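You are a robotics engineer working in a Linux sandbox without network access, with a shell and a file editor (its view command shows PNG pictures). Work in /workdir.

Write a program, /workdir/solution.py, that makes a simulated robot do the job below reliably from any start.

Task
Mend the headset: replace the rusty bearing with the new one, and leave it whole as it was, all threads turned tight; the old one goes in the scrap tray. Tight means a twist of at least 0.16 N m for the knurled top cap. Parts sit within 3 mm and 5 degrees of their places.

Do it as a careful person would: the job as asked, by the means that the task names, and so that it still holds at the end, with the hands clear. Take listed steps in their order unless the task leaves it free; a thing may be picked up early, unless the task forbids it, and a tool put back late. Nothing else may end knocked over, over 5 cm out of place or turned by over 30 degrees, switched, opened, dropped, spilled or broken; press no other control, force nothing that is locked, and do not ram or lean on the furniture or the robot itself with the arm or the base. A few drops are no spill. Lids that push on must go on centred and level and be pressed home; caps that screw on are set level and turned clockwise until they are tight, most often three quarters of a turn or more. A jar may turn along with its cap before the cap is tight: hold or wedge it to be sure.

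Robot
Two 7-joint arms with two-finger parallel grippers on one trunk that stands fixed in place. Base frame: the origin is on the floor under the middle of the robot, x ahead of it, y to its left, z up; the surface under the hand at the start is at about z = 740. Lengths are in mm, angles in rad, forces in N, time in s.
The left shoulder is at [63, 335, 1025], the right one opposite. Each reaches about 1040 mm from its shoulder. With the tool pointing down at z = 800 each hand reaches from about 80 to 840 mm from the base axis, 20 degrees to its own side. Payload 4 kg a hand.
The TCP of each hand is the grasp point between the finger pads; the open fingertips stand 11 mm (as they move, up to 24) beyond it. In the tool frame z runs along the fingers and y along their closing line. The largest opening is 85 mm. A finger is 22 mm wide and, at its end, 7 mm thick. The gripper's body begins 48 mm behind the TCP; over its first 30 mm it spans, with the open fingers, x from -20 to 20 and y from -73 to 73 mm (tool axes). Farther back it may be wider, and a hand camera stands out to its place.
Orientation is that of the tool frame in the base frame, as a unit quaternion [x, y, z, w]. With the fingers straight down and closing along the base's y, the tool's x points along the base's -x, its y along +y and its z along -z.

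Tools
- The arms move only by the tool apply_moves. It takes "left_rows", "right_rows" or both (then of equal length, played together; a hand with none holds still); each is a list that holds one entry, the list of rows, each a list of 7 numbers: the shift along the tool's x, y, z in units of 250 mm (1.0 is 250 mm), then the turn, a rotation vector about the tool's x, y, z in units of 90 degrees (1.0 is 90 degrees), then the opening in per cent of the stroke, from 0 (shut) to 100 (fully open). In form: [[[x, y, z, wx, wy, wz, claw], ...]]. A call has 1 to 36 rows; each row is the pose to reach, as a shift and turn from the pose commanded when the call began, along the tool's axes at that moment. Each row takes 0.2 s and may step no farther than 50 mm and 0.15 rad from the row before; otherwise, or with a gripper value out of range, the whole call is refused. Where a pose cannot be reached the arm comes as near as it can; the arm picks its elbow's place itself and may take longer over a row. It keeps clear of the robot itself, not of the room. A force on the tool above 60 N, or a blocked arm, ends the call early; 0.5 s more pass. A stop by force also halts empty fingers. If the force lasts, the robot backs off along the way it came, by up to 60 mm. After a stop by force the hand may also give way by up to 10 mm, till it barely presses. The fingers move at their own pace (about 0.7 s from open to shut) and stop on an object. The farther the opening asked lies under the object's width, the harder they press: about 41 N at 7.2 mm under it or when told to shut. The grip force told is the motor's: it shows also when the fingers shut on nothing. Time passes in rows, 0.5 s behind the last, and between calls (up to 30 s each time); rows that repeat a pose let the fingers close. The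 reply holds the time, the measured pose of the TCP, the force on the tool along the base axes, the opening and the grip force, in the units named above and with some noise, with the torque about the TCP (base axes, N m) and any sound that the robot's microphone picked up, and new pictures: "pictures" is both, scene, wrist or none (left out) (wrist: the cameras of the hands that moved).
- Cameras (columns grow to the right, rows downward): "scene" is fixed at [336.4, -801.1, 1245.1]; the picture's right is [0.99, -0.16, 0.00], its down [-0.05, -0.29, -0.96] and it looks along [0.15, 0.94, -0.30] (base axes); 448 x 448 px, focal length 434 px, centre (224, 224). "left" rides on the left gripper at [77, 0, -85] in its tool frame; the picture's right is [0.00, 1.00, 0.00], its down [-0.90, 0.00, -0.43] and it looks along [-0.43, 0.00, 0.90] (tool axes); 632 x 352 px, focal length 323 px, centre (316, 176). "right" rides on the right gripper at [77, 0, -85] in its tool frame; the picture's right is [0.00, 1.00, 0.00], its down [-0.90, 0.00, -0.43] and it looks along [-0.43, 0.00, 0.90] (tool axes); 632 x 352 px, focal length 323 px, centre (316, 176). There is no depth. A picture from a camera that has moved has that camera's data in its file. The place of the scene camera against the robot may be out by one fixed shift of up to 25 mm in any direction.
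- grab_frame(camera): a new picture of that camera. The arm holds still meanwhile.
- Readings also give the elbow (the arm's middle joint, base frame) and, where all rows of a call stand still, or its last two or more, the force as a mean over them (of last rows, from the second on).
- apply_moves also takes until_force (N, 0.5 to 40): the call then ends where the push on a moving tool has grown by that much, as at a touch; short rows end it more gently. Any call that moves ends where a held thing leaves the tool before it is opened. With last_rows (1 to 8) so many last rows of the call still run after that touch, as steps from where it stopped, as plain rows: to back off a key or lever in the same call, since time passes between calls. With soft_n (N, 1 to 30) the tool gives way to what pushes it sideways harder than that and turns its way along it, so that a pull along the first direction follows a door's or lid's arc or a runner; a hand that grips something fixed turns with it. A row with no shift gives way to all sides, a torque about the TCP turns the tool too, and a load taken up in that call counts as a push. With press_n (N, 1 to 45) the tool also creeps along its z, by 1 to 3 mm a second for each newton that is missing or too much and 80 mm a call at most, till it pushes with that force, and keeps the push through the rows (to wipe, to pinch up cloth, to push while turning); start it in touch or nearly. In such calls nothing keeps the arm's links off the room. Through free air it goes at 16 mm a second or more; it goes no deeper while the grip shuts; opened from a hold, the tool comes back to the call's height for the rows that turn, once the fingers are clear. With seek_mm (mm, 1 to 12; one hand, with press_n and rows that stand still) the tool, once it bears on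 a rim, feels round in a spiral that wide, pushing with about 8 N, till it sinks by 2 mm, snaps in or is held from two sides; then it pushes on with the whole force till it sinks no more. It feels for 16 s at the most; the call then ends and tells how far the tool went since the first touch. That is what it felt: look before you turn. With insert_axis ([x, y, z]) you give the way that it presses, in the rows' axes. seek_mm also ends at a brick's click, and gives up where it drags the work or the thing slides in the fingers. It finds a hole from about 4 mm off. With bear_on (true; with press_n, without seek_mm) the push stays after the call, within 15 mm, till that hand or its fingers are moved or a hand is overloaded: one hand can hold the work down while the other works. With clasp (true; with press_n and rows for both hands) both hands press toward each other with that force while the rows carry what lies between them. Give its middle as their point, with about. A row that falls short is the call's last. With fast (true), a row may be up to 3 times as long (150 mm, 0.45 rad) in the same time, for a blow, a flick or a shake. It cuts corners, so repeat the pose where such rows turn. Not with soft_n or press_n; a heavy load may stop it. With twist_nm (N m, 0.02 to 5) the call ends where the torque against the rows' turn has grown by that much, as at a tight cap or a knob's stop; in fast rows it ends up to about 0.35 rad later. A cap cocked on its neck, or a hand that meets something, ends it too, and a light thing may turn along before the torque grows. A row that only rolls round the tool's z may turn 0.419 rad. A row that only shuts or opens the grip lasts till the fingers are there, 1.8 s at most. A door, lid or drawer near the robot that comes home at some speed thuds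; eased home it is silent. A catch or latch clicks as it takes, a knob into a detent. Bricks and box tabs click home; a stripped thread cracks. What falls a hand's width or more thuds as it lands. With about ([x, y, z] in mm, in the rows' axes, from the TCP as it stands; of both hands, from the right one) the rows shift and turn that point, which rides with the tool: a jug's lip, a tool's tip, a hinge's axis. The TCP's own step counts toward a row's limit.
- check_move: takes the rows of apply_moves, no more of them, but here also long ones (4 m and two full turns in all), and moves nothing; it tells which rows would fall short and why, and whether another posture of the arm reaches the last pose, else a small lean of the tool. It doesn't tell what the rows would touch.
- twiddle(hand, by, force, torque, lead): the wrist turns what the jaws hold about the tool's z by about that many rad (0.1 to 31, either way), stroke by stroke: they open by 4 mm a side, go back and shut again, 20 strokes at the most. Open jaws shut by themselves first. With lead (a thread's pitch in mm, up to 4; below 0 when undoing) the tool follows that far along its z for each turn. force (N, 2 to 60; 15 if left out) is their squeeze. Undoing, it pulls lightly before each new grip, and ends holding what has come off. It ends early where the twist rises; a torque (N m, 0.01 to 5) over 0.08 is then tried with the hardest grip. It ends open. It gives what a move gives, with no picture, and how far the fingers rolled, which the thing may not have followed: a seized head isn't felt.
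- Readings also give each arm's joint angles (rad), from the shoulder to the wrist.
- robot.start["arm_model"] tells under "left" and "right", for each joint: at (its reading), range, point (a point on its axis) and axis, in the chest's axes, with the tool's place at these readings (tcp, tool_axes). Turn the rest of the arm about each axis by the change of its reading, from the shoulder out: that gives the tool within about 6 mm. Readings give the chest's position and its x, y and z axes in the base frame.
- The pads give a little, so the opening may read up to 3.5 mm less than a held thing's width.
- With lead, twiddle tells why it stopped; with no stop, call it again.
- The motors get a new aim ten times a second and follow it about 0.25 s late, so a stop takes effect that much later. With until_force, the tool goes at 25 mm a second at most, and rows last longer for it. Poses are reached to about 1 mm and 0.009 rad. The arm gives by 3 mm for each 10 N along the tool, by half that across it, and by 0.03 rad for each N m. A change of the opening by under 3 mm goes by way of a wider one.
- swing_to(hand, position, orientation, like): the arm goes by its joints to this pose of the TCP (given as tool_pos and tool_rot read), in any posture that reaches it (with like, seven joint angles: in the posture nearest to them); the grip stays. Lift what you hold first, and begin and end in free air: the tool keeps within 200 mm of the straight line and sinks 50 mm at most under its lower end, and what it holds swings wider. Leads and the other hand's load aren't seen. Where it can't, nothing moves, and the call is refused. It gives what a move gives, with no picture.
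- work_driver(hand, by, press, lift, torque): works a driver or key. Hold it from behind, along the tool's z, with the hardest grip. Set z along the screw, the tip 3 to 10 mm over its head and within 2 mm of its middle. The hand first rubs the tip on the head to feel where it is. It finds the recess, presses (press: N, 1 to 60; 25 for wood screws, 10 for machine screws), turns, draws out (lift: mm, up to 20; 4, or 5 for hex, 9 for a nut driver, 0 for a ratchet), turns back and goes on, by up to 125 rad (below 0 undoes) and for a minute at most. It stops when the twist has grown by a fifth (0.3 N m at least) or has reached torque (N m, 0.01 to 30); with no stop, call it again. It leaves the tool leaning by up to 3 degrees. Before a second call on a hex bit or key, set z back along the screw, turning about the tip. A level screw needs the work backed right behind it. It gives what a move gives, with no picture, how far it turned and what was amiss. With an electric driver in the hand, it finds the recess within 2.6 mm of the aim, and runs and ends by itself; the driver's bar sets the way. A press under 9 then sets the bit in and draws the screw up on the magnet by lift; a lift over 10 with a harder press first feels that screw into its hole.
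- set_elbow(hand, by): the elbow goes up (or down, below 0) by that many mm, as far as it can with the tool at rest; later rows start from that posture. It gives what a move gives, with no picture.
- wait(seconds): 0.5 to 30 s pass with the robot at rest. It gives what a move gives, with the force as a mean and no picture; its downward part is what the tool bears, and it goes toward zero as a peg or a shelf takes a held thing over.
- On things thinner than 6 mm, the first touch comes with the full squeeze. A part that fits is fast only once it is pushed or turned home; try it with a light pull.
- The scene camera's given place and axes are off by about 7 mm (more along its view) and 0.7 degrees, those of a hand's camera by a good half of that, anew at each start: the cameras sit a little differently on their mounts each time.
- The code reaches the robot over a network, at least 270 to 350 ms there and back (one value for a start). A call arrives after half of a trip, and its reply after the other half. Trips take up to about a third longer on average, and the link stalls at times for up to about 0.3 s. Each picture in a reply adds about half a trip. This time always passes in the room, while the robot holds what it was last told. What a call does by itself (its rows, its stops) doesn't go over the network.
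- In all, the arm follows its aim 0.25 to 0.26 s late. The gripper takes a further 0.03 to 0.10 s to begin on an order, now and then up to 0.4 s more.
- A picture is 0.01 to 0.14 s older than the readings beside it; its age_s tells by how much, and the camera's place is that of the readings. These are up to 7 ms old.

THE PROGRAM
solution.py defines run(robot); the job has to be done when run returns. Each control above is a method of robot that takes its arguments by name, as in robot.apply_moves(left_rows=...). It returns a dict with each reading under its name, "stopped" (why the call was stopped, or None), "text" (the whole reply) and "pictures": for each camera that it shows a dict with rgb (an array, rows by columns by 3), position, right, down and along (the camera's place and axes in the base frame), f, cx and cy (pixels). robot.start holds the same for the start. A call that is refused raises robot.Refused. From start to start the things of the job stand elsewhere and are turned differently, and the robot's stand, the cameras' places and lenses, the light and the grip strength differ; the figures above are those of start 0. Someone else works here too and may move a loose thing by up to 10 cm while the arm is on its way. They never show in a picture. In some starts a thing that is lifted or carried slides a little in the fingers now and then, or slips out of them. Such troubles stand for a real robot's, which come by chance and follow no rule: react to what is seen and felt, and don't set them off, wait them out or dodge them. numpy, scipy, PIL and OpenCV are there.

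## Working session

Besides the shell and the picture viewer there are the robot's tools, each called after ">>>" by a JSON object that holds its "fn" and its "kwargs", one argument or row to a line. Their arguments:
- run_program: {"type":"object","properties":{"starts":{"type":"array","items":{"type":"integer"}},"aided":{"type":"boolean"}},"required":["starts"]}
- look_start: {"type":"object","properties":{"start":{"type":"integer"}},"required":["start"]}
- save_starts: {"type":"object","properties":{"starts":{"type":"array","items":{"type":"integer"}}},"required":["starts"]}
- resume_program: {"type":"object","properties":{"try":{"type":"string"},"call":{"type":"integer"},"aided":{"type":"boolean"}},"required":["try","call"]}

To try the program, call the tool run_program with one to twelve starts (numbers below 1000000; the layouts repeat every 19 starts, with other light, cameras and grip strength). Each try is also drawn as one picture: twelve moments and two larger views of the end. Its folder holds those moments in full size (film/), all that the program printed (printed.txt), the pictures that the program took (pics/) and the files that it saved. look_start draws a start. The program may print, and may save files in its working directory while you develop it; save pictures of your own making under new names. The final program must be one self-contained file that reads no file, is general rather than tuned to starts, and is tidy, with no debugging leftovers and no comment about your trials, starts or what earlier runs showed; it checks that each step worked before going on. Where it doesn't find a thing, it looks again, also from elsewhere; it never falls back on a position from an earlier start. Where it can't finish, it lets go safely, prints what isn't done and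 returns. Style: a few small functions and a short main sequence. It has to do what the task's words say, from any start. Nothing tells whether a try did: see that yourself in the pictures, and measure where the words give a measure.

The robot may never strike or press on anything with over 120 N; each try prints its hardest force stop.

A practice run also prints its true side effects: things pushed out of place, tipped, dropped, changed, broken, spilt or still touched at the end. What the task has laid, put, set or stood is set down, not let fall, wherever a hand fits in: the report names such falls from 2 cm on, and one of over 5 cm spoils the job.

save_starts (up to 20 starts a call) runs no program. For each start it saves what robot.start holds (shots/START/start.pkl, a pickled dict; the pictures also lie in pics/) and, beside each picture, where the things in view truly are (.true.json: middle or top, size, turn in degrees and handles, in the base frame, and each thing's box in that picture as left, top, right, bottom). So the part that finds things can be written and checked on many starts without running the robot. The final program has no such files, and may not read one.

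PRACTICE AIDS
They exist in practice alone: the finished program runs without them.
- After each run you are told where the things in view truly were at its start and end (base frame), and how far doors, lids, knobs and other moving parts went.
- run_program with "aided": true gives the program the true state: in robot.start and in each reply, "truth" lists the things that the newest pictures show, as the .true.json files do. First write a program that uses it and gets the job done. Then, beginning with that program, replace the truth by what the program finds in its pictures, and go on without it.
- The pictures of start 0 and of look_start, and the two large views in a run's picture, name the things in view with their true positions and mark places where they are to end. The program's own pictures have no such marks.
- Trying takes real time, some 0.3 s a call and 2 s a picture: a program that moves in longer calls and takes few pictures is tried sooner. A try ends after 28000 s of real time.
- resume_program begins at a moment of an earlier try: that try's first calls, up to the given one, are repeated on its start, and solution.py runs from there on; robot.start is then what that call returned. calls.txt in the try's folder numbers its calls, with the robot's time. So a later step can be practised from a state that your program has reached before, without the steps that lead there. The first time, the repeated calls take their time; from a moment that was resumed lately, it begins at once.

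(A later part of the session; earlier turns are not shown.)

```bash
cd /workdir && sed -n 800,1169p dev/main.py
```

```text
        sight, pivot = np.r_[noted[:3] - view.origin, 0, 0] / 70, np.r_[-x[:3] * part.height / 28, 2 * y[:2]]
        grid = noted + np.mgrid[-6:6:0.8, -0.8:0.9:0.8, -14:6:1.0].reshape(3, -1).T @ np.array([x, y, z])
        pose, score = best_fit([view], shape, grid, [x, y, sight])
        tilted = max((best_fit([view], shape, grid + k * pivot, [x, y, sight, pivot]) for k in (-7, -2.5, 2.5, 7)),
                     key=score_of)
        if tilted[1] > max(score + 0.055, 0.45):
            pose = tilted[0]
            self.held_tilt = pose[3:] @ y[:2] - hand.goal[4]
        elif score < 0.3:
            return
        elif abs((pose - noted) @ z) < 1.7:
            pose, _ = refine([view], shape, pose + (pose - noted) @ z * (0.7 * x - z), [x, y])
        self.held = hand.rot.inv().apply(pose[:3] - hand.pos)
        if part is self.clamp:
            self.lugs_held = lug_heading(view, pose) - hand.goal[3]

    def carrying(self, part, xy, z):
        """The hand's pose that has the held part as upright as it can, with its underside at a point."""
        yaw = wrap(self.lugs_home - self.lugs_held, -155) if part is self.clamp else YAW
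        turn = (yaw, np.clip(-self.held_tilt, *(-28, 36) if part is self.cap else (-20, 20)))
        return vec(*(vec(*xy[:2], z) - attitude(*turn).apply(self.held)), *turn)

    def hand_over(self, part):
        """Pass the held part to the left hand, face to face. The right hand keeps it if the left gets no good grip."""
        hand, helper, lug = self.hand, self.helper, LUG * (part is self.clamp)
        crosswise = replace(part, width=part.width + lug)
        middle = self.held_at() - hand.rot.apply((lug / 2 * towards(self.lugs_held)[0], 0, 0))
        taking = vec(*middle + (0, reach(crosswise.width) - min(part.height + 1, 18), 0), 90, 90)
        helper.move(taking + (0, 110, 150, 0, -60), taking + (0, 40, 0, 0, 0), gap=crosswise.width + 18)
        helper.move(taking, step=5, until_force=6)
        helper.grip(crosswise.width - 10)
        (hand if helper.holds(crosswise) else helper).grip(crosswise.width + 18)
        hand.shift((0, -60, 0), step=15)

    def turn_over(self, part):
        """Have the left hand take an upside-down part and set it down right way up."""
        hand, helper, rest = self.hand, self.helper, self.free_spot(part, (-170, 45))
        self.travel(vec(self.axis[0] - 160, -20, 210, -90, 0))
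        if hand.move(vec(*hand.goal[:4], 90), hold=1, pictures='wrist') and hand.holds(part):
            self.check_hold(part)
            self.hand_over(part)
        hand.move(self.over(self.in_kit(-150, -200), 220))
        hand.raise_elbow()
        helper.move(vec(*rest, 200, 90, 0))
        if helper.grips() and helper.move(vec(*rest, 55)):
            helper.move(vec(*rest, 15), step=2.5, until_force=3)
        if helper.grips():
            part.pose, part.flipped = vec(*rest, STEM * (part is self.cap), 0, 0), False
            helper.grip(helper.opening + 14)
        self.stow_helper()

    # ---- on the bench

    def grasp_for(self, part):
        """The hand's pose to grip a loose part in: clear of all else, and as upright as may be."""
        across = heading(part.pose[3:]) + vec(-90, 90) if part.pose[3:].any() else []
        yaws = self.lugs + vec(180, 0) if part is self.clamp else np.r_[across, YAW - 45 * np.arange(7)]
        things = [SHOE] + [(x, y, y, 21, 0, 20) for x, y in self.kit_xy(np.array(self.neighbours(part) + [self.holder]))
                           if apart(vec(x, y), self.kit_xy(part.pose)) > 15]
        off_deck = vec(0, 0, 40 * (part.pose[2] > DECK), 0, 0)

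        def pose_at(yaw, lean):
            middle = part.pose[:3] + tilt_of(part.pose).apply((0, 0, part.height / 2))
            z = min(part.pose[2], middle[2] - 3)
            slant = np.sin(np.radians(lean))
            tips = vec(*middle[:2] - 13 * slant * towards(yaw), z + 0.1 + 11 * abs(slant))
            tips[2] -= (3 if part is self.cap else 5) if 5 <= z < DECK else 0
            return np.r_[tips - attitude(yaw, lean).apply((0, self.middle, reach(part.width))), yaw, lean]

        def cost(pose):
            missed = sum((abs(wrap(2 * (pose - old)[3])) < 20) / 2 + (np.abs(pose - old)[3:].max() < 10)
                         for old in part.missed)
            crowded = max(4 - self.clearance(pose, things), 0) + max(15 - self.clearance(backed(pose, 50)), 0)
            askew = abs(part.pose[3:] @ towards(pose[3]))
            return self.awkwardness(pose + off_deck) + crowded + 12 * missed + 1.5 * askew
        poses = [pose_at(yaw, lean) for yaw in wrap(yaws, -160) for lean in (0, 15, -15, 28, -28, 40, 57)]
        poses = [pose for pose in poses if self.clearance(pose + off_deck) > -10]
        if not poses:
            raise Stuck(f'the hand has no room to pick up the {part.name}')
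        return min(poses, key=cost)

    def pick_up(self, part):
        """Grip a part that lies loose. Tells whether it is held."""
        hand = self.hand
        if not self.locate(part):
            return False
        grasp = self.grasp_for(part)
        if self.travel(backed(grasp, 50), gap=part.width + 14) and hand.move(grasp, step=5, until_force=8):
            hand.settle(grasp)
        if not (np.linalg.norm(hand.pos - grasp[:3]) < 7 + 4 * len(part.missed) and self.close_on(part, part.pose)):
            part.missed.append(grasp)
            hand.grip(part.width + 14)
        hand.move(backed(hand.goal, 50), step=20)
        return hand.holds(part)

    def set_down(self, part, xy, z, aimed=False):
        """Lower the held part till it rests at about height z, and let go. Tells whether it lies there."""
        hand = self.hand
        hover = z + 15 + max(STEM * (part is self.cap), self.overhang(part)) + abs(self.held_tilt) / 4
        self.travel(self.carrying(part, xy, hover), hold=1, pictures='wrist' if aimed else 'none')
        if aimed and hand.holds(part):
            self.check_hold(part)
        if hand.holds(part):
            hand.move(self.carrying(part, xy, hover - 4), self.carrying(part, xy, z - 14), step=(5, 3), until_force=3)
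        if self.holds_above(part, z + max(11, self.overhang(part) + 4) + abs(self.held_tilt) / 6):
            part.balks += 1
            self.check_hold(part)
            return False
        if not hand.holds(part):
            return False
        part.pose = vec(*self.held_at()[:2], z, 0, 0)
        hand.grip(part.width + 12)
        hand.shift((0, 0, 50), hold=1, pictures='wrist')
        return self.confirm(part, hand.view())

    def shed(self, part):
        """Lay down a part that has twisted in the fingers, to be picked up anew."""
        hand, spot = self.hand, self.free_spot(part)
        if self.travel(self.over(spot, LOW)):
            hand.move(self.over(spot, 15), step=3, until_force=3)
            part.pose = vec(*spot, 0, 0, 0)
        hand.grip(part.width + 25)
        hand.shift((0, 0, 50))

    def free_spot(self, part, *wishes):
        spots = [spot for spot in (self.in_kit(*s) for s in [*wishes, *SPOTS])
                 if all(apart(spot, place) > 55 for place in self.neighbours(part)) and apart(spot, self.tray) > 110]
        if not spots:
            raise Stuck(f'there is no room for the {part.name}')
        return spots[part.balks // 2 % len(spots)]

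    def park(self, part):
        """Put the held part by: the cap in its holder, the cover on a spacer, where its rim can be gripped deep."""
        if part is self.cap:
            done = self.set_down(part, self.holder, HOLDER_TOP, aimed=True)
            self.middle = self.held[1] if done and not self.held_tilt else self.middle
            return done
        if part is self.cover and abs(self.held_tilt) < 20 and not np.any(self.gold.pose[2:]):
            return self.set_down(part, self.gold.pose, 6, aimed=True)
        return self.set_down(part, self.free_spot(part), 0)

    def find_tray(self):
        self.look_from(self.over(self.tray - 45 * towards(self.yaw) - 105 * towards(self.yaw + 90), 170))
        self.tray = self.look_for('scrap tray', spot_tray)

    def scrap(self, part):
        """Lay the held part in the near half of the tray. Tells whether it is seen to lie there."""
        place = self.tray + 20 * towards(heading(SHOULDER[:2] - self.tray))
        laid = self.set_down(part, place, TRAY_FLOOR)
        self.find_tray()
        return laid and apart(part.pose, self.tray) < 30

    # ---- at the steerer

    def probe(self, yaw):
        """Lower the fingertips along the steerer till they touch, and give the height of what they are on."""
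        hand = self.hand
        if abs(hand.opening - FEELER) > 1.2:
            hand.grip(FEELER + 15)
            hand.grip(FEELER)
        opening = hand.opening
        hand.move(self.over(self.axis, 210 + reach(FEELER), yaw), step=4, until_force=5)
        wedged = hand.opening > opening + 0.8
        return hand.pos[2] - reach(FEELER) + 2.3 * wedged

    def feel_top(self, part):
        """Press on whatever is uppermost round the steerer, and give its height."""
        hand, yaw = self.hand, -90 if part is self.clamp else YAW
        view = self.look_from(self.over(self.axis, HIGH + 2, yaw), gap=FEELER)
        if self.follow_kit(view):
            view = self.look_from(self.over(self.axis, HIGH + 2, yaw))
        top = self.probe(yaw)
        if top > part.top + 2 + THREAD * (part is self.cap):  # a finger may only have grazed the steerer
            hand.move(self.over(self.axis, hand.goal[2] + 4, yaw))
            top = self.probe(yaw)
        if part is self.clamp and top > part.top - 2.5:
            self.lugs = lug_heading(view, vec(*self.axis, top - part.height, 0, 0))
        return top

    def straddle(self, part, tips):
        """Open the fingers, which rest on the part, and lower them round it till their tips are at a height."""
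        hand = self.hand
        yaw = wrap(self.lugs + 180, -160) if part is self.clamp else YAW
        pose = self.over(self.axis, tips + reach(part.width), wrap(yaw + 180, -160) if abs(yaw + 160) > 150 else yaw)
        hand.shift((0, 0, 2), gap=part.width + 14, hold=2)
        hand.move(raised(pose, hand.goal[2]))
        if hand.move(pose, step=5, until_force=8):
            hand.settle(pose)

    def clear_steerer(self, part):
        self.hand.grip(part.width + 14)
        self.hand.move(vec(*raised(self.hand.goal, HIGH)[:4], 0), step=20)

    def lift_off(self, part):
        """Draw the held part off the steerer; let go if it jams and would lift the frame. Tells whether it is held."""
        hand, start = self.hand, self.hand.goal
        for _ in range(3):
            lifted = hand.move(raised(start, HIGH), step=5, until_force=8)
            if hand.force[2] < -5:
                break
            if lifted:
                return hand.holds(part)
        if hand.grips():
            hand.move(start, step=5, until_force=8)
        self.clear_steerer(part)
        return False

    def take_off(self, part, top):
        """Lift a part, whose top has been felt at a height, off the steerer. Tells whether it is held."""
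        top = part.top if top < part.top + 2.5 else top
        self.straddle(part, top - part.bite)
        if self.unscrew() if part is self.cap else self.close_on(part, vec(*self.axis, top - part.height, 0, 0)):
            return self.lift_off(part)
        self.clear_steerer(part)
        return False

    def unscrew(self):
        """Undo the cap by a turn and a half at a time. Tells whether it has come off and is held."""
        hand, cap = self.hand, self.cap
        for _ in range(5):
            reply = self.robot.twiddle(hand='right', by=-9.4, lead=-1.0, force=30)
            hand.resync(reply, gap=cap.width - 10)
            if hand.holds(cap):
                self.note_hold(cap, vec(*self.axis, hand.pos[2] - reach(cap.width) + 2, 0, 0))
                return True
            hand.move(self.over(self.axis, cap.top - cap.bite + reach(cap.width)), gap=cap.width + 14)
            hand.settle(hand.goal)
        return False

    def moment(self):
        """The torque on the hand about the middle of the held part."""
        return self.hand.torque - np.cross((self.held_at() - self.hand.pos) / 1000, self.hand.force)

    def enter(self, part, rim):
        """Ease the held part past the top of the steerer, stepping toward the side on which it bears on that."""
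        hand, aim = self.hand, self.axis
        inside = rim - (THREAD / 2 + 0.3 if part is self.cap else 8)
        hand.move(self.carrying(part, aim, rim + 3), step=5, hold=3, until_force=4)
        unloaded = self.moment()
        for tries in range(1, 10):
            hand.move(self.carrying(part, aim, inside - 4), step=1.2, until_force=2.5)
            if self.holds_above(part, inside):
                hand.stay(6, press_n=4)
            if not self.holds_above(part, inside):
                return hand.holds(part)
            if part is self.cap:  # its stem is too thin for the torque to tell, so go round in a spiral
                aim = self.axis + 0.5 * np.sqrt(tries) * towards(137.5 * tries)
            else:
                aim = self.held_at()[:2] + 0.7 * towards(heading(self.moment() - unloaded) + 90)
            hand.move(self.carrying(part, aim, rim + 3), hold=1)
        return False

    def put_on(self, part):
        """Thread the held part over the steerer, down to its seat. Tells whether it sits there."""
        hand, is_cap = self.hand, part is self.cap
        rim, seat = STEERER_TOP + STEM * is_cap, part.seat + THREAD * is_cap
        self.look_from(raised(self.carrying(part, self.axis, rim + 15), HIGH))
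        if not hand.holds(part):
            return False
        self.check_hold(part)
        if abs(self.held_tilt) > 5:
            return False
        entered, deep = self.enter(part, rim), seat + max(10, self.overhang(part) + 6)
        for enough in (seat + 1, deep, deep):
            if entered and self.holds_above(part, enough):
                hand.move(self.carrying(part, self.held_at(), seat - 3), step=4, until_force=4 if is_cap else 9)
        if not entered or self.holds_above(part, deep):
            if hand.holds(part) and self.lift_off(part):
                self.park(part)
            return False
        set_down = hand.holds(part)
        self.clear_steerer(part)
        top = self.feel_top(part)
        self.clear_steerer(part)
        part.flipped = abs(top - part.upended) < 2
        return set_down and abs(top - seat - part.height) < 2

    def take(self, part):
        """Get hold of a part: where it is known to lie, or on the steerer, or wherever it has fallen."""
        if self.hand.grips() and self.clearance(self.hand.goal) > 0:
            self.shed(part)
        if part.pose is None:
            top = self.feel_top(part)
            if top > part.top - 2.5:
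                return self.take_off(part, top)
            self.clear_steerer(part)
        return self.pick_up(part)

    def bring(self, part, place):
        """Take a part from wherever it is and place it, starting over when it is lost or doesn't go."""
        for _ in range(16):
            if not (self.hand.holds(part) or self.take(part)):
                continue
            if abs(self.held_tilt) > 5 and (part.flipped or place != self.park):
                self.park(part)
            elif part.flipped:
                self.turn_over(part)
            elif place(part):
                return
        raise Stuck(f'the {part.name} could not be put in its place')

    def square_clamp(self):
        """Turn the clamp on the steerer till its lugs point as they did at first."""
        hand, clamp = self.hand, self.clamp
        for allowed in (1.5, 1.5, 2, 2.5, 3, 3.5):
            self.feel_top(clamp)
            error = wrap(self.lugs_home - self.lugs)
            if abs(error) > allowed:
                self.straddle(clamp, clamp.seat + 5)
                hand.grip(clamp.width - 10)
                hand.move(hand.goal + (0, 0, 0, error, 0), hold=1)
            self.clear_steerer(clamp)
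            if abs(error) <= allowed:
                return
        raise Stuck('the clamp could not be turned into line')

    def is_tight(self):
        """Twist the cap, which is between the fingers, and tell whether it stands the twist asked for."""
        hand = self.hand
        hand.grip(0)
        yaw = hand.goal[3]
        hand.move(hand.goal + (0, 0, 0, -30, 0), twist_nm=TIGHT * 1.25)
        return bool(hand.stopped) and hand.holds(self.cap) and yaw - hand.goal[3] < 20

    def tighten(self):
        """Screw the cap down till it is home and tight; one that has jammed on the way is put on anew."""
        hand, cap, stopped = self.hand, self.cap, False
        for _ in range(12):
            top = self.feel_top(cap)
            home = abs(top - cap.top) < 1.3
            if top < cap.top - 2.5 or (stopped and not home):
                self.bring(cap, self.put_on)
                stopped = False
                continue
            self.straddle(cap, cap.seat + 2 if stopped else max(top - 11, cap.seat + 3))
            tight = stopped and self.is_tight()
            if not stopped:
                hand.resync(self.robot.twiddle(hand='right', by=9.4, lead=1.0, force=20, torque=TIGHT * 1.55))
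            stopped = not stopped and bool(hand.stopped)
            self.clear_steerer(cap)
            if tight:
                return
        raise Stuck('the top cap could not be tightened')

    def withdraw(self):
        """Set down whatever is still held, and take the hand clear of the work."""
        for part in self.parts:
            if part.pose is None and self.hand.holds(part) and self.clearance(self.hand.goal) > 0:
                with contextlib.suppress(Stuck, self.robot.Refused):
                    self.set_down(part, self.free_spot(part), 0)
        self.hand.grip(max(self.hand.gap, 60))
        if self.axis is not None:
            self.travel(self.over(self.in_kit(*LANE), HIGH + 80))


def run(robot):
    job = Job(robot)
    steps = [('find the kit', job.survey, ())]
    steps += [(f'take off the {part.name}', job.bring, (part, job.park)) for part in [job.cap] + job.stack[::-1]]
    steps += [('find the tray', job.find_tray, ()), ('scrap the rusty bearing', job.bring, (job.rusty, job.scrap))]
    steps += [(f'put on the {part.name}', job.bring, (part, job.put_on)) for part in [job.new] + job.stack]
    steps += [('square the clamp', job.square_clamp, ()), ('put on the top cap', job.bring, (job.cap, job.put_on)),
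              ('tighten the top cap', job.tighten, ())]
    for done, (_, step, arguments) in enumerate(steps):
        try:
            step(*arguments)
        except (Stuck, robot.Refused) as trouble:
            print(f'Stopped, as {trouble}. Not done:', ', '.join(name for name, *_ in steps[done:]))
            break
    job.withdraw()
```

```bash
cd /workdir && ls runs/051_start159; for d in runs/051_*; do echo == $d; grep -n "twist" $d/trace.txt | tail -3 | cut -c1-330; done
```

```text
calls.txt
film
film.png
log.pkl
pics
printed.txt
solution.py
trace.txt
== runs/051_start159
487: #262 t856.6  twidd hand=right by=9.4 lead=1.0 force=20 torque=0.24800000000000003 [650.7, -89.8, 303.2] [-139.5, -0.2] F 0.2  op 53.4 j1 0.389 the twist at the wrist rose to the torque asked for ['fingers rolled: 5.917', 'strokes: 4'] 
500:  #271 t872.5   twist_n=0.2 [651.8, -90.2, 303.0] [-22.8, 0.2] F 1.5 Tz -0.25 op 36.1 j1 0.367 row 2 : the torque grew by the amount asked  
== runs/051_start160
546: #313 t940.5  twidd hand=right by=9.4 lead=1.0 force=20 torque=0.24800000000000003 [500.9, -39.2, 303.6] [-80.8, 0.1] F 0.2  op 52.5 j1 0.374 the twist at the wrist rose to the torque asked for ['fingers rolled: 2.077', 'strokes: 3'] 
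561:  #324 t956.5   twist_n=0.2 [498.8, -38.6, 303.5] [-24.7, 0.1] F 1.1 Tz -0.21 op 35.7 j1 0.278 row 2 : the torque grew by the amount asked  
== runs/051_start161
508: #282 t867.1  twidd hand=right by=9.4 lead=1.0 force=20 torque=0.24800000000000003 [501.7, -39.4, 303.4] [-153.8, 0.1] F 0.6  op 53.2 j1 0.515 the twist at the wrist rose to the torque asked for ['fingers rolled: 6.353', 'strokes: 4'] 
521:  #291 t882.5   twist_n=0.2 [499.5, -38.9, 302.9] [-23.0, 0.0] F 1.0 Tz -0.23 op 35.0 j1 0.271 row 2 : the torque grew by the amount asked  
== runs/051_start162
565: #324 t933.9  twidd hand=right by=9.4 lead=1.0 force=20 torque=0.24800000000000003 [500.5, 10.0, 302.9] [-138.6, -0.5] F 0.4  op 53.2 j1 0.579 the twist at the wrist rose to the torque asked for ['fingers rolled: 6.178', 'strokes: 4'] 
578:  #333 t948.7   twist_n=0.2 [500.5, 10.9, 303.2] [-21.2, -0.1] F 1.6 Tz -0.27 op 35.9 j1 0.403 row 2 : the torque grew by the amount asked  
== runs/051_start163
495: #269 t860.7  twidd hand=right by=9.4 lead=1.0 force=20 torque=0.24800000000000003 [501.7, -39.6, 303.5] [-139.0, -0.3] F 0.9  op 53.2 j1 0.475 the twist at the wrist rose to the torque asked for ['fingers rolled: 5.917', 'strokes: 4'] 
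512:  #282 t881.7   twist_n=0.2 [500.8, -39.5, 302.3] [-21.7, -0.2] F 0.9 Tz -0.3 op 36.1 j1 0.271 row 2 : the torque grew by the amount asked  
== runs/051_start164
589: #316 t985.6  twidd hand=right by=9.4 lead=1.0 force=20 torque=0.24800000000000003 [650.7, -89.5, 303.3] [-139.0, 0.1] F 0.7  op 52.6 j1 0.393 the twist at the wrist rose to the torque asked for ['fingers rolled: 5.917', 'strokes: 4'] 
602:  #325 t1001.6   twist_n=0.2 [650.3, -89.2, 303.3] [-21.2, 0.3] F 0.3 Tz -0.21 op 35.5 j1 0.361 row 2 : the torque grew by the amount asked  
== runs/051_start165
517: #287 t878.7  twidd hand=right by=9.4 lead=1.0 force=20 torque=0.24800000000000003 [601.0, -89.3, 303.2] [-138.3, -0.1] F 1.0  op 53.6 j1 0.379 the twist at the wrist rose to the torque asked for ['fingers rolled: 5.917', 'strokes: 4'] 
534:  #300 t899.2   twist_n=0.2 [599.6, -89.2, 303.8] [-22.5, 0.2] F 2.0 Tz -0.2 op 35.9 j1 0.244 row 2 : the torque grew by the amount asked  
== runs/051_start166
507: #278 t862.6  twidd hand=right by=9.4 lead=1.0 force=20 torque=0.24800000000000003 [600.9, -39.4, 304.2] [-137.7, 0.1] F 1.2  op 52.4 j1 0.469 the twist at the wrist rose to the torque asked for ['fingers rolled: 5.917', 'strokes: 4'] 
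520:  #287 t877.6   twist_n=0.2 [601.6, -39.7, 302.8] [-22.0, -0.1] F 1.5 Tz -0.19 op 36.0 j1 0.391 row 2 : the torque grew by the amount asked  
== runs/051_start168
516: #290 t890.7  twidd hand=right by=9.4 lead=1.0 force=20 torque=0.24800000000000003 [501.3, 10.5, 302.8] [-153.8, 0.0] F 0.8  op 53.3 j1 0.606 the twist at the wrist rose to the torque asked for ['fingers rolled: 6.196', 'strokes: 4'] 
529:  #299 t907.0   twist_n=0.2 [501.3, 10.3, 302.8] [-21.4, 0.2] F 1.5 Tz -0.22 op 35.6 j1 0.405 row 2 : the torque grew by the amount asked  
== runs/051_start169
479: #253 t844.6  twidd hand=right by=9.4 lead=1.0 force=20 torque=0.24800000000000003 [650.7, -90.2, 303.5] [-139.9, -0.3] F 0.9  op 53.1 j1 0.387 the twist at the wrist rose to the torque asked for ['fingers rolled: 5.917', 'strokes: 4'] 
492:  #262 t860.3   twist_n=0.2 [650.2, -89.0, 302.2] [-22.0, -0.0] F 1.4 Tz -0.2 op 36.1 j1 0.365 row 2 : the torque grew by the amount asked  
== runs/051_start170
473: #248 t828.5  twidd hand=right by=9.4 lead=1.0 force=20 torque=0.24800000000000003 [600.8, -89.6, 303.6] [-137.8, -0.8] F 0.5  op 52.1 j1 0.374 the twist at the wrist rose to the torque asked for ['fingers rolled: 5.917', 'strokes: 4'] 
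487:  #258 t845.7   twist_n=0.2 [598.9, -88.7, 304.3] [-22.3, 0.0] F 2.6 Tz -0.26 op 36.0 j1 0.244 row 2 : the torque grew by the amount asked  
== runs/051_start171
492: #266 t859.7  twidd hand=right by=9.4 lead=1.0 force=20 torque=0.24800000000000003 [600.6, -89.8, 303.7] [-161.1, -0.7] F 1.2  op 53.4 j1 0.396 the twist at the wrist rose to the torque asked for ['fingers rolled: 6.353', 'strokes: 4'] 
507:  #277 t878.5   twist_n=0.2 [600.6, -89.3, 302.7] [-22.6, -0.1] F 0.9 Tz -0.29 op 36.1 j1 0.25 row 2 : the torque grew by the amount asked  
```

```bash
cd /workdir && cp dev/main.py solution.py && python -m py_compile solution.py && grep -nE "open\(|pickle|imwrite|truth|print\(|import " solution.py; awk 'length>120' solution.py | wc -l; ls runs | sed 's/.*start//' | sort -n | uniq | tr '\n' ' '
```

```text
7:import contextlib
8:import itertools
9:from dataclasses import dataclass, field, replace
11:import cv2
12:import numpy as np
13:from scipy.optimize import least_squares
14:from scipy.spatial.transform import Rotation as Rot
555:            print('Looking again for the new bearing.')
1167:            print(f'Stopped, as {trouble}. Not done:', ', '.join(name for name, *_ in steps[done:]))
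0
0 1 2 3 4 5 6 7 8 10 15 22 23 27 29 34 35 39 43 59 101 102 103 104 105 106 107 108 109 110 111 112 113 114 115 116 117 118 119 120 121 122 123 124 125 126 127 128 129 130 131 132 133 134 135 136 137 138 139 140 141 142 143 144 145 146 147 148 149 150 151 152 153 154 155 156 157 158 159 160 161 162 163 164 165 166 167 168 169 170 171 200 201 202 203 204 205 206 207 208 209 210 211 212 213 214 215 216 217 218 219 220 221 222 223 224 225 226 227 228 229 230 231 232 233 234 235 236 237 238 239 240 241 242 243 244 245 246 247 248 249 250 251 252 253 256 
```

View /workdir/runs/051_start164/film.png

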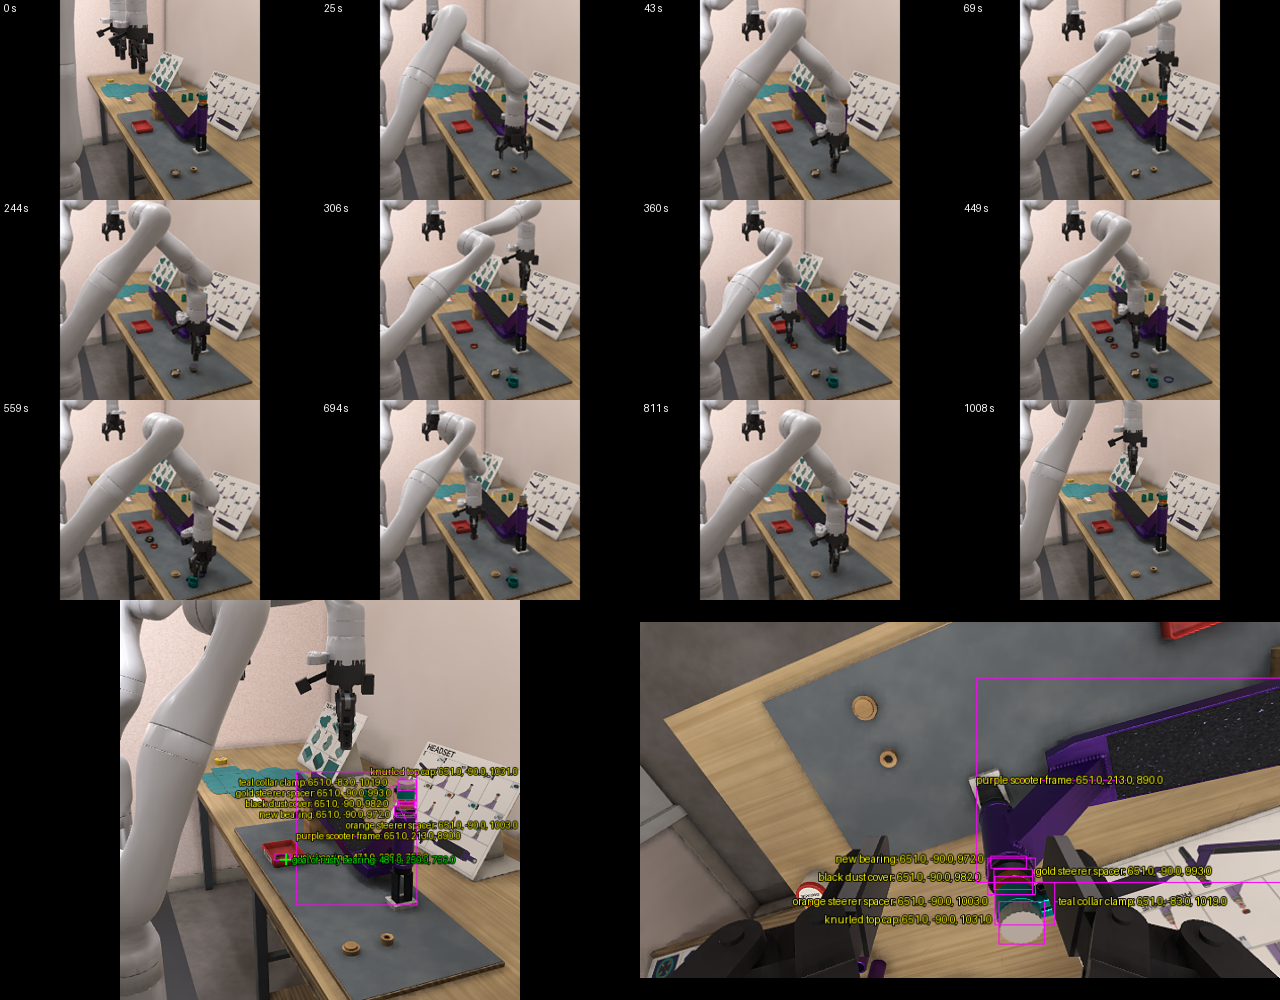

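>>> {"fn": "run_program", "kwargs": {
  "starts": [172,173,174,175,176,177,178,179,180,181,182,183]
}}

```text
start 172: the program ran to its end; ended at 882 s after 294 calls; force stops 0; side effects: none; picture: runs/052_start172/film.png
truly, at the start (base frame, mm): new bearing middle [366.0, -270.0, 765.0], turned -90.0 degrees; black dust cover middle [551.0, -140.0, 982.0], turned -90.0 degrees; gold steerer spacer middle [551.0, -140.0, 993.0], turned -90.0 degrees; orange steerer spacer middle [551.0, -140.0, 1003.0], turned -90.0 degrees; teal collar clamp middle [551.0, -133.0, 1019.0], turned -90.0 degrees; knurled top cap middle [551.0, -140.0, 1031.0], turned -90.0 degrees; rusty bearing middle [551.0, -140.0, 972.0], turned -90.0 degrees; scrap tray top [381.0, 200.0, 756.0], turned 90.0 degrees; purple scooter frame middle [551.0, 163.0, 890.0], turned -90.0 degrees; scrap tray middle [381.0, 200.0, 764.0], turned -90.0 degrees; headset kit board middle [466.0, 30.0, 800.0], turned -90.0 degrees
truly, at the end (base frame, mm): new bearing middle [551.0, -139.0, 972.0], turned -88.0 degrees; black dust cover middle [551.0, -140.0, 982.0], turned -89.0 degrees; gold steerer spacer middle [551.0, -140.0, 993.0], turned -89.0 degrees; orange steerer spacer middle [551.0, -139.0, 1003.0], turned -89.0 degrees; teal collar clamp middle [551.0, -134.0, 1019.0], turned -89.0 degrees; knurled top cap middle [551.0, -140.0, 1031.0], turned -90.0 degrees; rusty bearing middle [373.0, 185.0, 759.0], turned -90.0 degrees; scrap tray top [381.0, 200.0, 756.0], turned 90.0 degrees; purple scooter frame middle [551.0, 163.0, 890.0], turned -90.0 degrees

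start 173: the program ran to its end; ended at 939 s after 308 calls; force stops 0; side effects: none; picture: runs/052_start173/film.png
truly, at the start (base frame, mm): new bearing middle [366.0, -220.0, 765.0], turned -90.0 degrees; black dust cover middle [551.0, -90.0, 982.0], turned -90.0 degrees; gold steerer spacer middle [551.0, -90.0, 993.0], turned -90.0 degrees; orange steerer spacer middle [551.0, -90.0, 1003.0], turned -90.0 degrees; teal collar clamp middle [551.0, -83.0, 1019.0], turned -90.0 degrees; knurled top cap middle [551.0, -90.0, 1031.0], turned -90.0 degrees; rusty bearing middle [551.0, -90.0, 972.0], turned -90.0 degrees; scrap tray top [381.0, 250.0, 756.0], turned 90.0 degrees; purple scooter frame middle [551.0, 213.0, 890.0], turned -90.0 degrees; scrap tray middle [381.0, 250.0, 764.0], turned -90.0 degrees; headset kit board middle [466.0, 80.0, 800.0], turned -90.0 degrees
truly, at the end (base frame, mm): new bearing middle [552.0, -90.0, 972.0], turned -88.0 degrees; black dust cover middle [551.0, -90.0, 982.0], turned -81.0 degrees; gold steerer spacer middle [551.0, -90.0, 993.0], turned -47.0 degrees; orange steerer spacer middle [551.0, -89.0, 1003.0], turned -87.0 degrees; teal collar clamp middle [551.0, -83.0, 1019.0], turned -90.0 degrees; knurled top cap middle [551.0, -90.0, 1031.0], turned -28.0 degrees; rusty bearing middle [374.0, 236.0, 759.0], turned -90.0 degrees; scrap tray top [381.0, 250.0, 756.0], turned 90.0 degrees; purple scooter frame middle [551.0, 213.0, 890.0], turned -90.0 degrees

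start 174: the program ran to its end; ended at 858 s after 265 calls; force stops 0; side effects: none; picture: runs/052_start174/film.png
truly, at the start (base frame, mm): new bearing middle [466.0, -220.0, 765.0], turned -90.0 degrees; black dust cover middle [651.0, -89.0, 982.0], turned -90.0 degrees; gold steerer spacer middle [651.0, -89.0, 993.0], turned -90.0 degrees; orange steerer spacer middle [651.0, -89.0, 1003.0], turned -90.0 degrees; teal collar clamp middle [651.0, -83.0, 1019.0], turned -90.0 degrees; knurled top cap middle [651.0, -89.0, 1031.0], turned -90.0 degrees; rusty bearing middle [651.0, -89.0, 972.0], turned -90.0 degrees; scrap tray top [481.0, 250.0, 756.0], turned 90.0 degrees; purple scooter frame middle [651.0, 213.0, 890.0], turned -90.0 degrees
truly, at the end (base frame, mm): new bearing middle [651.0, -90.0, 972.0], turned -87.0 degrees; black dust cover middle [651.0, -89.0, 982.0], turned -85.0 degrees; gold steerer spacer middle [651.0, -89.0, 993.0], turned -90.0 degrees; orange steerer spacer middle [651.0, -89.0, 1003.0], turned -82.0 degrees; teal collar clamp middle [651.0, -83.0, 1019.0], turned -91.0 degrees; knurled top cap middle [651.0, -89.0, 1031.0], turned -88.0 degrees; rusty bearing middle [473.0, 237.0, 759.0], turned -90.0 degrees; scrap tray top [481.0, 250.0, 756.0], turned 90.0 degrees; purple scooter frame middle [651.0, 213.0, 890.0], turned -90.0 degrees

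start 175: the program ran to its end; ended at 875 s after 276 calls; force stops 0; side effects: none; picture: runs/052_start175/film.png
truly, at the start (base frame, mm): new bearing middle [416.0, -170.0, 765.0], turned -90.0 degrees; black dust cover middle [601.0, -40.0, 982.0], turned -90.0 degrees; gold steerer spacer middle [601.0, -40.0, 993.0], turned -90.0 degrees; orange steerer spacer middle [601.0, -40.0, 1003.0], turned -90.0 degrees; teal collar clamp middle [601.0, -33.0, 1019.0], turned -90.0 degrees; knurled top cap middle [601.0, -40.0, 1031.0], turned -90.0 degrees; rusty bearing middle [601.0, -40.0, 972.0], turned -90.0 degrees; scrap tray top [431.0, 300.0, 756.0], turned 90.0 degrees; purple scooter frame middle [601.0, 263.0, 890.0], turned -90.0 degrees
truly, at the end (base frame, mm): new bearing middle [600.0, -40.0, 972.0], turned -89.0 degrees; black dust cover middle [601.0, -40.0, 982.0], turned -90.0 degrees; gold steerer spacer middle [601.0, -40.0, 993.0], turned -90.0 degrees; orange steerer spacer middle [601.0, -40.0, 1003.0], turned -91.0 degrees; teal collar clamp middle [601.0, -34.0, 1019.0], turned -91.0 degrees; knurled top cap middle [601.0, -40.0, 1031.0], turned -88.0 degrees; rusty bearing middle [422.0, 285.0, 759.0], turned -90.0 degrees; scrap tray top [431.0, 300.0, 756.0], turned 90.0 degrees; purple scooter frame middle [601.0, 263.0, 890.0], turned -90.0 degrees

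start 176: the program ran to its end; ended at 955 s after 319 calls; force stops 0; side effects: none; picture: runs/052_start176/film.png
truly, at the start (base frame, mm): new bearing middle [466.0, -270.0, 765.0], turned -90.0 degrees; black dust cover middle [651.0, -140.0, 982.0], turned -90.0 degrees; gold steerer spacer middle [651.0, -140.0, 993.0], turned -90.0 degrees; orange steerer spacer middle [651.0, -140.0, 1003.0], turned -90.0 degrees; teal collar clamp middle [651.0, -133.0, 1019.0], turned -90.0 degrees; knurled top cap middle [651.0, -140.0, 1031.0], turned -90.0 degrees; rusty bearing middle [651.0, -140.0, 972.0], turned -90.0 degrees; scrap tray top [481.0, 200.0, 756.0], turned 90.0 degrees; purple scooter frame middle [651.0, 163.0, 890.0], turned -90.0 degrees; scrap tray middle [481.0, 200.0, 764.0], turned -90.0 degrees
truly, at the end (base frame, mm): new bearing middle [651.0, -140.0, 972.0], turned -87.0 degrees; black dust cover middle [651.0, -140.0, 982.0], turned -89.0 degrees; gold steerer spacer middle [651.0, -140.0, 993.0], turned -89.0 degrees; orange steerer spacer middle [651.0, -140.0, 1003.0], turned -89.0 degrees; teal collar clamp middle [651.0, -133.0, 1019.0], turned -91.0 degrees; knurled top cap middle [651.0, -140.0, 1031.0], turned -89.0 degrees; rusty bearing middle [471.0, 188.0, 759.0], turned -89.0 degrees; scrap tray top [481.0, 200.0, 756.0], turned 90.0 degrees; purple scooter frame middle [651.0, 163.0, 890.0], turned -90.0 degrees

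start 177: the program ran to its end; ended at 898 s after 288 calls; force stops 0; side effects: none; picture: runs/052_start177/film.png
truly, at the start (base frame, mm): new bearing middle [316.0, -170.0, 765.0], turned -90.0 degrees; black dust cover middle [501.0, -40.0, 982.0], turned -90.0 degrees; gold steerer spacer middle [501.0, -40.0, 993.0], turned -90.0 degrees; orange steerer spacer middle [501.0, -40.0, 1003.0], turned -90.0 degrees; teal collar clamp middle [501.0, -33.0, 1019.0], turned -90.0 degrees; knurled top cap middle [501.0, -40.0, 1031.0], turned -90.0 degrees; rusty bearing middle [501.0, -40.0, 972.0], turned -90.0 degrees; scrap tray top [331.0, 300.0, 756.0], turned 90.0 degrees; purple scooter frame middle [501.0, 263.0, 890.0], turned -90.0 degrees
truly, at the end (base frame, mm): new bearing middle [501.0, -40.0, 972.0], turned -91.0 degrees; black dust cover middle [501.0, -39.0, 982.0], turned -89.0 degrees; gold steerer spacer middle [501.0, -39.0, 993.0], turned -87.0 degrees; orange steerer spacer middle [501.0, -39.0, 1003.0], turned -87.0 degrees; teal collar clamp middle [501.0, -33.0, 1019.0], turned -90.0 degrees; knurled top cap middle [501.0, -40.0, 1031.0], turned -103.0 degrees; rusty bearing middle [327.0, 285.0, 759.0], turned -90.0 degrees; scrap tray top [331.0, 300.0, 756.0], turned 90.0 degrees; purple scooter frame middle [501.0, 263.0, 890.0], turned -90.0 degrees

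start 178: the program ran to its end; ended at 889 s after 281 calls; force stops 0; side effects: none; picture: runs/052_start178/film.png
truly, at the start (base frame, mm): new bearing middle [466.0, -220.0, 765.0], turned -90.0 degrees; black dust cover middle [651.0, -89.0, 982.0], turned -90.0 degrees; gold steerer spacer middle [651.0, -89.0, 993.0], turned -90.0 degrees; orange steerer spacer middle [651.0, -89.0, 1003.0], turned -90.0 degrees; teal collar clamp middle [651.0, -83.0, 1019.0], turned -90.0 degrees; knurled top cap middle [651.0, -89.0, 1031.0], turned -90.0 degrees; rusty bearing middle [651.0, -89.0, 972.0], turned -90.0 degrees; scrap tray top [481.0, 250.0, 756.0], turned 90.0 degrees; purple scooter frame middle [651.0, 213.0, 890.0], turned -90.0 degrees
truly, at the end (base frame, mm): new bearing middle [651.0, -89.0, 972.0], turned -88.0 degrees; black dust cover middle [651.0, -89.0, 982.0], turned -89.0 degrees; gold steerer spacer middle [651.0, -89.0, 993.0], turned -80.0 degrees; orange steerer spacer middle [651.0, -89.0, 1003.0], turned -89.0 degrees; teal collar clamp middle [651.0, -83.0, 1019.0], turned -90.0 degrees; knurled top cap middle [651.0, -89.0, 1031.0], turned -87.0 degrees; rusty bearing middle [472.0, 237.0, 759.0], turned -90.0 degrees; scrap tray top [481.0, 250.0, 756.0], turned 90.0 degrees; purple scooter frame middle [651.0, 213.0, 890.0], turned -90.0 degrees

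start 179: the program ran to its end; ended at 917 s after 309 calls; force stops 0; side effects: none; picture: runs/052_start179/film.png
truly, at the start (base frame, mm): new bearing middle [316.0, -170.0, 765.0], turned -90.0 degrees; black dust cover middle [501.0, -40.0, 982.0], turned -90.0 degrees; gold steerer spacer middle [501.0, -40.0, 993.0], turned -90.0 degrees; orange steerer spacer middle [501.0, -40.0, 1003.0], turned -90.0 degrees; teal collar clamp middle [501.0, -33.0, 1019.0], turned -90.0 degrees; knurled top cap middle [501.0, -40.0, 1031.0], turned -90.0 degrees; rusty bearing middle [501.0, -40.0, 972.0], turned -90.0 degrees; scrap tray top [331.0, 300.0, 756.0], turned 90.0 degrees; purple scooter frame middle [501.0, 263.0, 890.0], turned -90.0 degrees; headset kit board middle [416.0, 130.0, 800.0], turned -90.0 degrees; scrap tray middle [331.0, 300.0, 764.0], turned -90.0 degrees
truly, at the end (base frame, mm): new bearing middle [501.0, -39.0, 972.0], turned -88.0 degrees; black dust cover middle [501.0, -40.0, 982.0], turned -89.0 degrees; gold steerer spacer middle [501.0, -40.0, 993.0], turned -89.0 degrees; orange steerer spacer middle [501.0, -40.0, 1003.0], turned -89.0 degrees; teal collar clamp middle [501.0, -34.0, 1019.0], turned -91.0 degrees; knurled top cap middle [501.0, -40.0, 1031.0], turned -93.0 degrees; rusty bearing middle [325.0, 282.0, 759.0], turned -90.0 degrees; scrap tray top [331.0, 299.0, 756.0], turned 90.0 degrees; purple scooter frame middle [501.0, 263.0, 890.0], turned -90.0 degrees

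start 180: the program ran to its end; ended at 908 s after 294 calls; force stops 0; side effects: none; picture: runs/052_start180/film.png
truly, at the start (base frame, mm): new bearing middle [316.0, -170.0, 765.0], turned -90.0 degrees; black dust cover middle [501.0, -40.0, 982.0], turned -90.0 degrees; gold steerer spacer middle [501.0, -40.0, 993.0], turned -90.0 degrees; orange steerer spacer middle [501.0, -40.0, 1003.0], turned -90.0 degrees; teal collar clamp middle [501.0, -33.0, 1019.0], turned -90.0 degrees; knurled top cap middle [501.0, -40.0, 1031.0], turned -90.0 degrees; rusty bearing middle [501.0, -40.0, 972.0], turned -90.0 degrees; scrap tray top [331.0, 300.0, 756.0], turned 90.0 degrees; purple scooter frame middle [501.0, 263.0, 890.0], turned -90.0 degrees
truly, at the end (base frame, mm): new bearing middle [502.0, -40.0, 972.0], turned -86.0 degrees; black dust cover middle [502.0, -40.0, 982.0], turned -89.0 degrees; gold steerer spacer middle [501.0, -40.0, 993.0], turned -87.0 degrees; orange steerer spacer middle [502.0, -39.0, 1003.0], turned -87.0 degrees; teal collar clamp middle [501.0, -33.0, 1019.0], turned -89.0 degrees; knurled top cap middle [501.0, -40.0, 1031.0], turned -87.0 degrees; rusty bearing middle [327.0, 285.0, 759.0], turned -89.0 degrees; scrap tray top [331.0, 300.0, 756.0], turned 90.0 degrees; purple scooter frame middle [501.0, 263.0, 890.0], turned -90.0 degrees

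start 181: the program ran to its end; ended at 929 s after 317 calls; force stops 0; side effects: none; picture: runs/052_start181/film.png
truly, at the start (base frame, mm): new bearing middle [316.0, -120.0, 765.0], turned -90.0 degrees; black dust cover middle [501.0, 10.0, 982.0], turned -90.0 degrees; gold steerer spacer middle [501.0, 10.0, 993.0], turned -90.0 degrees; orange steerer spacer middle [501.0, 10.0, 1003.0], turned -90.0 degrees; teal collar clamp middle [501.0, 17.0, 1019.0], turned -90.0 degrees; knurled top cap middle [501.0, 10.0, 1031.0], turned -90.0 degrees; rusty bearing middle [501.0, 10.0, 972.0], turned -90.0 degrees; scrap tray top [331.0, 350.0, 756.0], turned 90.0 degrees; purple scooter frame middle [501.0, 313.0, 890.0], turned -90.0 degrees
truly, at the end (base frame, mm): new bearing middle [501.0, 11.0, 972.0], turned -87.0 degrees; black dust cover middle [501.0, 11.0, 982.0], turned -88.0 degrees; gold steerer spacer middle [501.0, 11.0, 993.0], turned -88.0 degrees; orange steerer spacer middle [501.0, 11.0, 1003.0], turned -89.0 degrees; teal collar clamp middle [501.0, 17.0, 1019.0], turned -90.0 degrees; knurled top cap middle [501.0, 10.0, 1031.0], turned -87.0 degrees; rusty bearing middle [327.0, 335.0, 759.0], turned -90.0 degrees; scrap tray top [331.0, 350.0, 756.0], turned 90.0 degrees; purple scooter frame middle [501.0, 313.0, 890.0], turned -90.0 degrees

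start 182: the program ran to its end; ended at 909 s after 285 calls; force stops 0; side effects: none; picture: runs/052_start182/film.png
truly, at the start (base frame, mm): new bearing middle [316.0, -170.0, 765.0], turned -90.0 degrees; black dust cover middle [501.0, -40.0, 982.0], turned -90.0 degrees; gold steerer spacer middle [501.0, -40.0, 993.0], turned -90.0 degrees; orange steerer spacer middle [501.0, -40.0, 1003.0], turned -90.0 degrees; teal collar clamp middle [501.0, -33.0, 1019.0], turned -90.0 degrees; knurled top cap middle [501.0, -40.0, 1031.0], turned -90.0 degrees; rusty bearing middle [501.0, -40.0, 972.0], turned -90.0 degrees; scrap tray top [331.0, 300.0, 756.0], turned 90.0 degrees; purple scooter frame middle [501.0, 263.0, 890.0], turned -90.0 degrees; headset kit board middle [416.0, 130.0, 800.0], turned -90.0 degrees; scrap tray middle [331.0, 300.0, 764.0], turned -90.0 degrees
truly, at the end (base frame, mm): new bearing middle [501.0, -40.0, 972.0], turned -87.0 degrees; black dust cover middle [501.0, -40.0, 982.0], turned -90.0 degrees; gold steerer spacer middle [501.0, -40.0, 993.0], turned -90.0 degrees; orange steerer spacer middle [501.0, -40.0, 1003.0], turned -90.0 degrees; teal collar clamp middle [501.0, -33.0, 1019.0], turned -90.0 degrees; knurled top cap middle [501.0, -40.0, 1031.0], turned -34.0 degrees; rusty bearing middle [325.0, 282.0, 759.0], turned -89.0 degrees; scrap tray top [331.0, 299.0, 756.0], turned 90.0 degrees; purple scooter frame middle [501.0, 263.0, 890.0], turned -90.0 degrees

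start 183: the program ran to its end; ended at 877 s after 281 calls; force stops 0; side effects: none; picture: runs/052_start183/film.png
truly, at the start (base frame, mm): new bearing middle [466.0, -220.0, 765.0], turned -90.0 degrees; black dust cover middle [651.0, -90.0, 982.0], turned -90.0 degrees; gold steerer spacer middle [651.0, -90.0, 993.0], turned -90.0 degrees; orange steerer spacer middle [651.0, -90.0, 1003.0], turned -90.0 degrees; teal collar clamp middle [651.0, -83.0, 1019.0], turned -90.0 degrees; knurled top cap middle [651.0, -90.0, 1031.0], turned -90.0 degrees; rusty bearing middle [651.0, -90.0, 972.0], turned -90.0 degrees; scrap tray top [481.0, 250.0, 756.0], turned 90.0 degrees
truly, at the end (base frame, mm): new bearing middle [651.0, -90.0, 972.0], turned -87.0 degrees; black dust cover middle [651.0, -90.0, 982.0], turned -90.0 degrees; gold steerer spacer middle [651.0, -89.0, 993.0], turned -88.0 degrees; orange steerer spacer middle [651.0, -90.0, 1003.0], turned -90.0 degrees; teal collar clamp middle [651.0, -83.0, 1019.0], turned -91.0 degrees; knurled top cap middle [651.0, -90.0, 1031.0], turned -90.0 degrees; rusty bearing middle [472.0, 237.0, 759.0], turned -90.0 degrees; scrap tray top [481.0, 250.0, 756.0], turned 90.0 degrees; purple scooter frame middle [651.0, 213.0, 890.0], turned -90.0 degrees
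```

```bash
cd /workdir; for d in runs/052_*; do echo "== $d printed: $(wc -c < $d/printed.txt) pics: $(ls $d/pics/*.png | wc -l)"; cat $d/printed.txt; done; tail -25 runs/052_start173/calls.txt | cut -c1-220
```

```text
== runs/052_start172 printed: 0 pics: 62
== runs/052_start173 printed: 0 pics: 71
== runs/052_start174 printed: 0 pics: 62
== runs/052_start175 printed: 0 pics: 62
== runs/052_start176 printed: 0 pics: 63
== runs/052_start177 printed: 0 pics: 61
== runs/052_start178 printed: 0 pics: 65
== runs/052_start179 printed: 0 pics: 69
== runs/052_start180 printed: 0 pics: 61
== runs/052_start181 printed: 0 pics: 70
== runs/052_start182 printed: 0 pics: 63
== runs/052_start183 printed: 0 pics: 62
284 868.5 s twiddle
285 870.0 s apply_moves
286 871.0 s apply_moves
287 875.5 s apply_moves
288 877.7 s apply_moves
289 879.7 s apply_moves
290 881.1 s apply_moves
291 882.1 s apply_moves
292 883.6 s apply_moves
293 884.8 s apply_moves
294 886.1 s apply_moves
295 917.4 s twiddle
296 918.9 s apply_moves
297 919.9 s apply_moves
298 924.2 s apply_moves
299 926.2 s apply_moves
300 927.7 s apply_moves
301 928.7 s apply_moves
302 930.2 s apply_moves
303 932.1 s apply_moves
304 933.2 s apply_moves
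305 934.7 s apply_moves
306 935.7 s apply_moves
307 937.2 s apply_moves
308 939.1 s apply_moves
```

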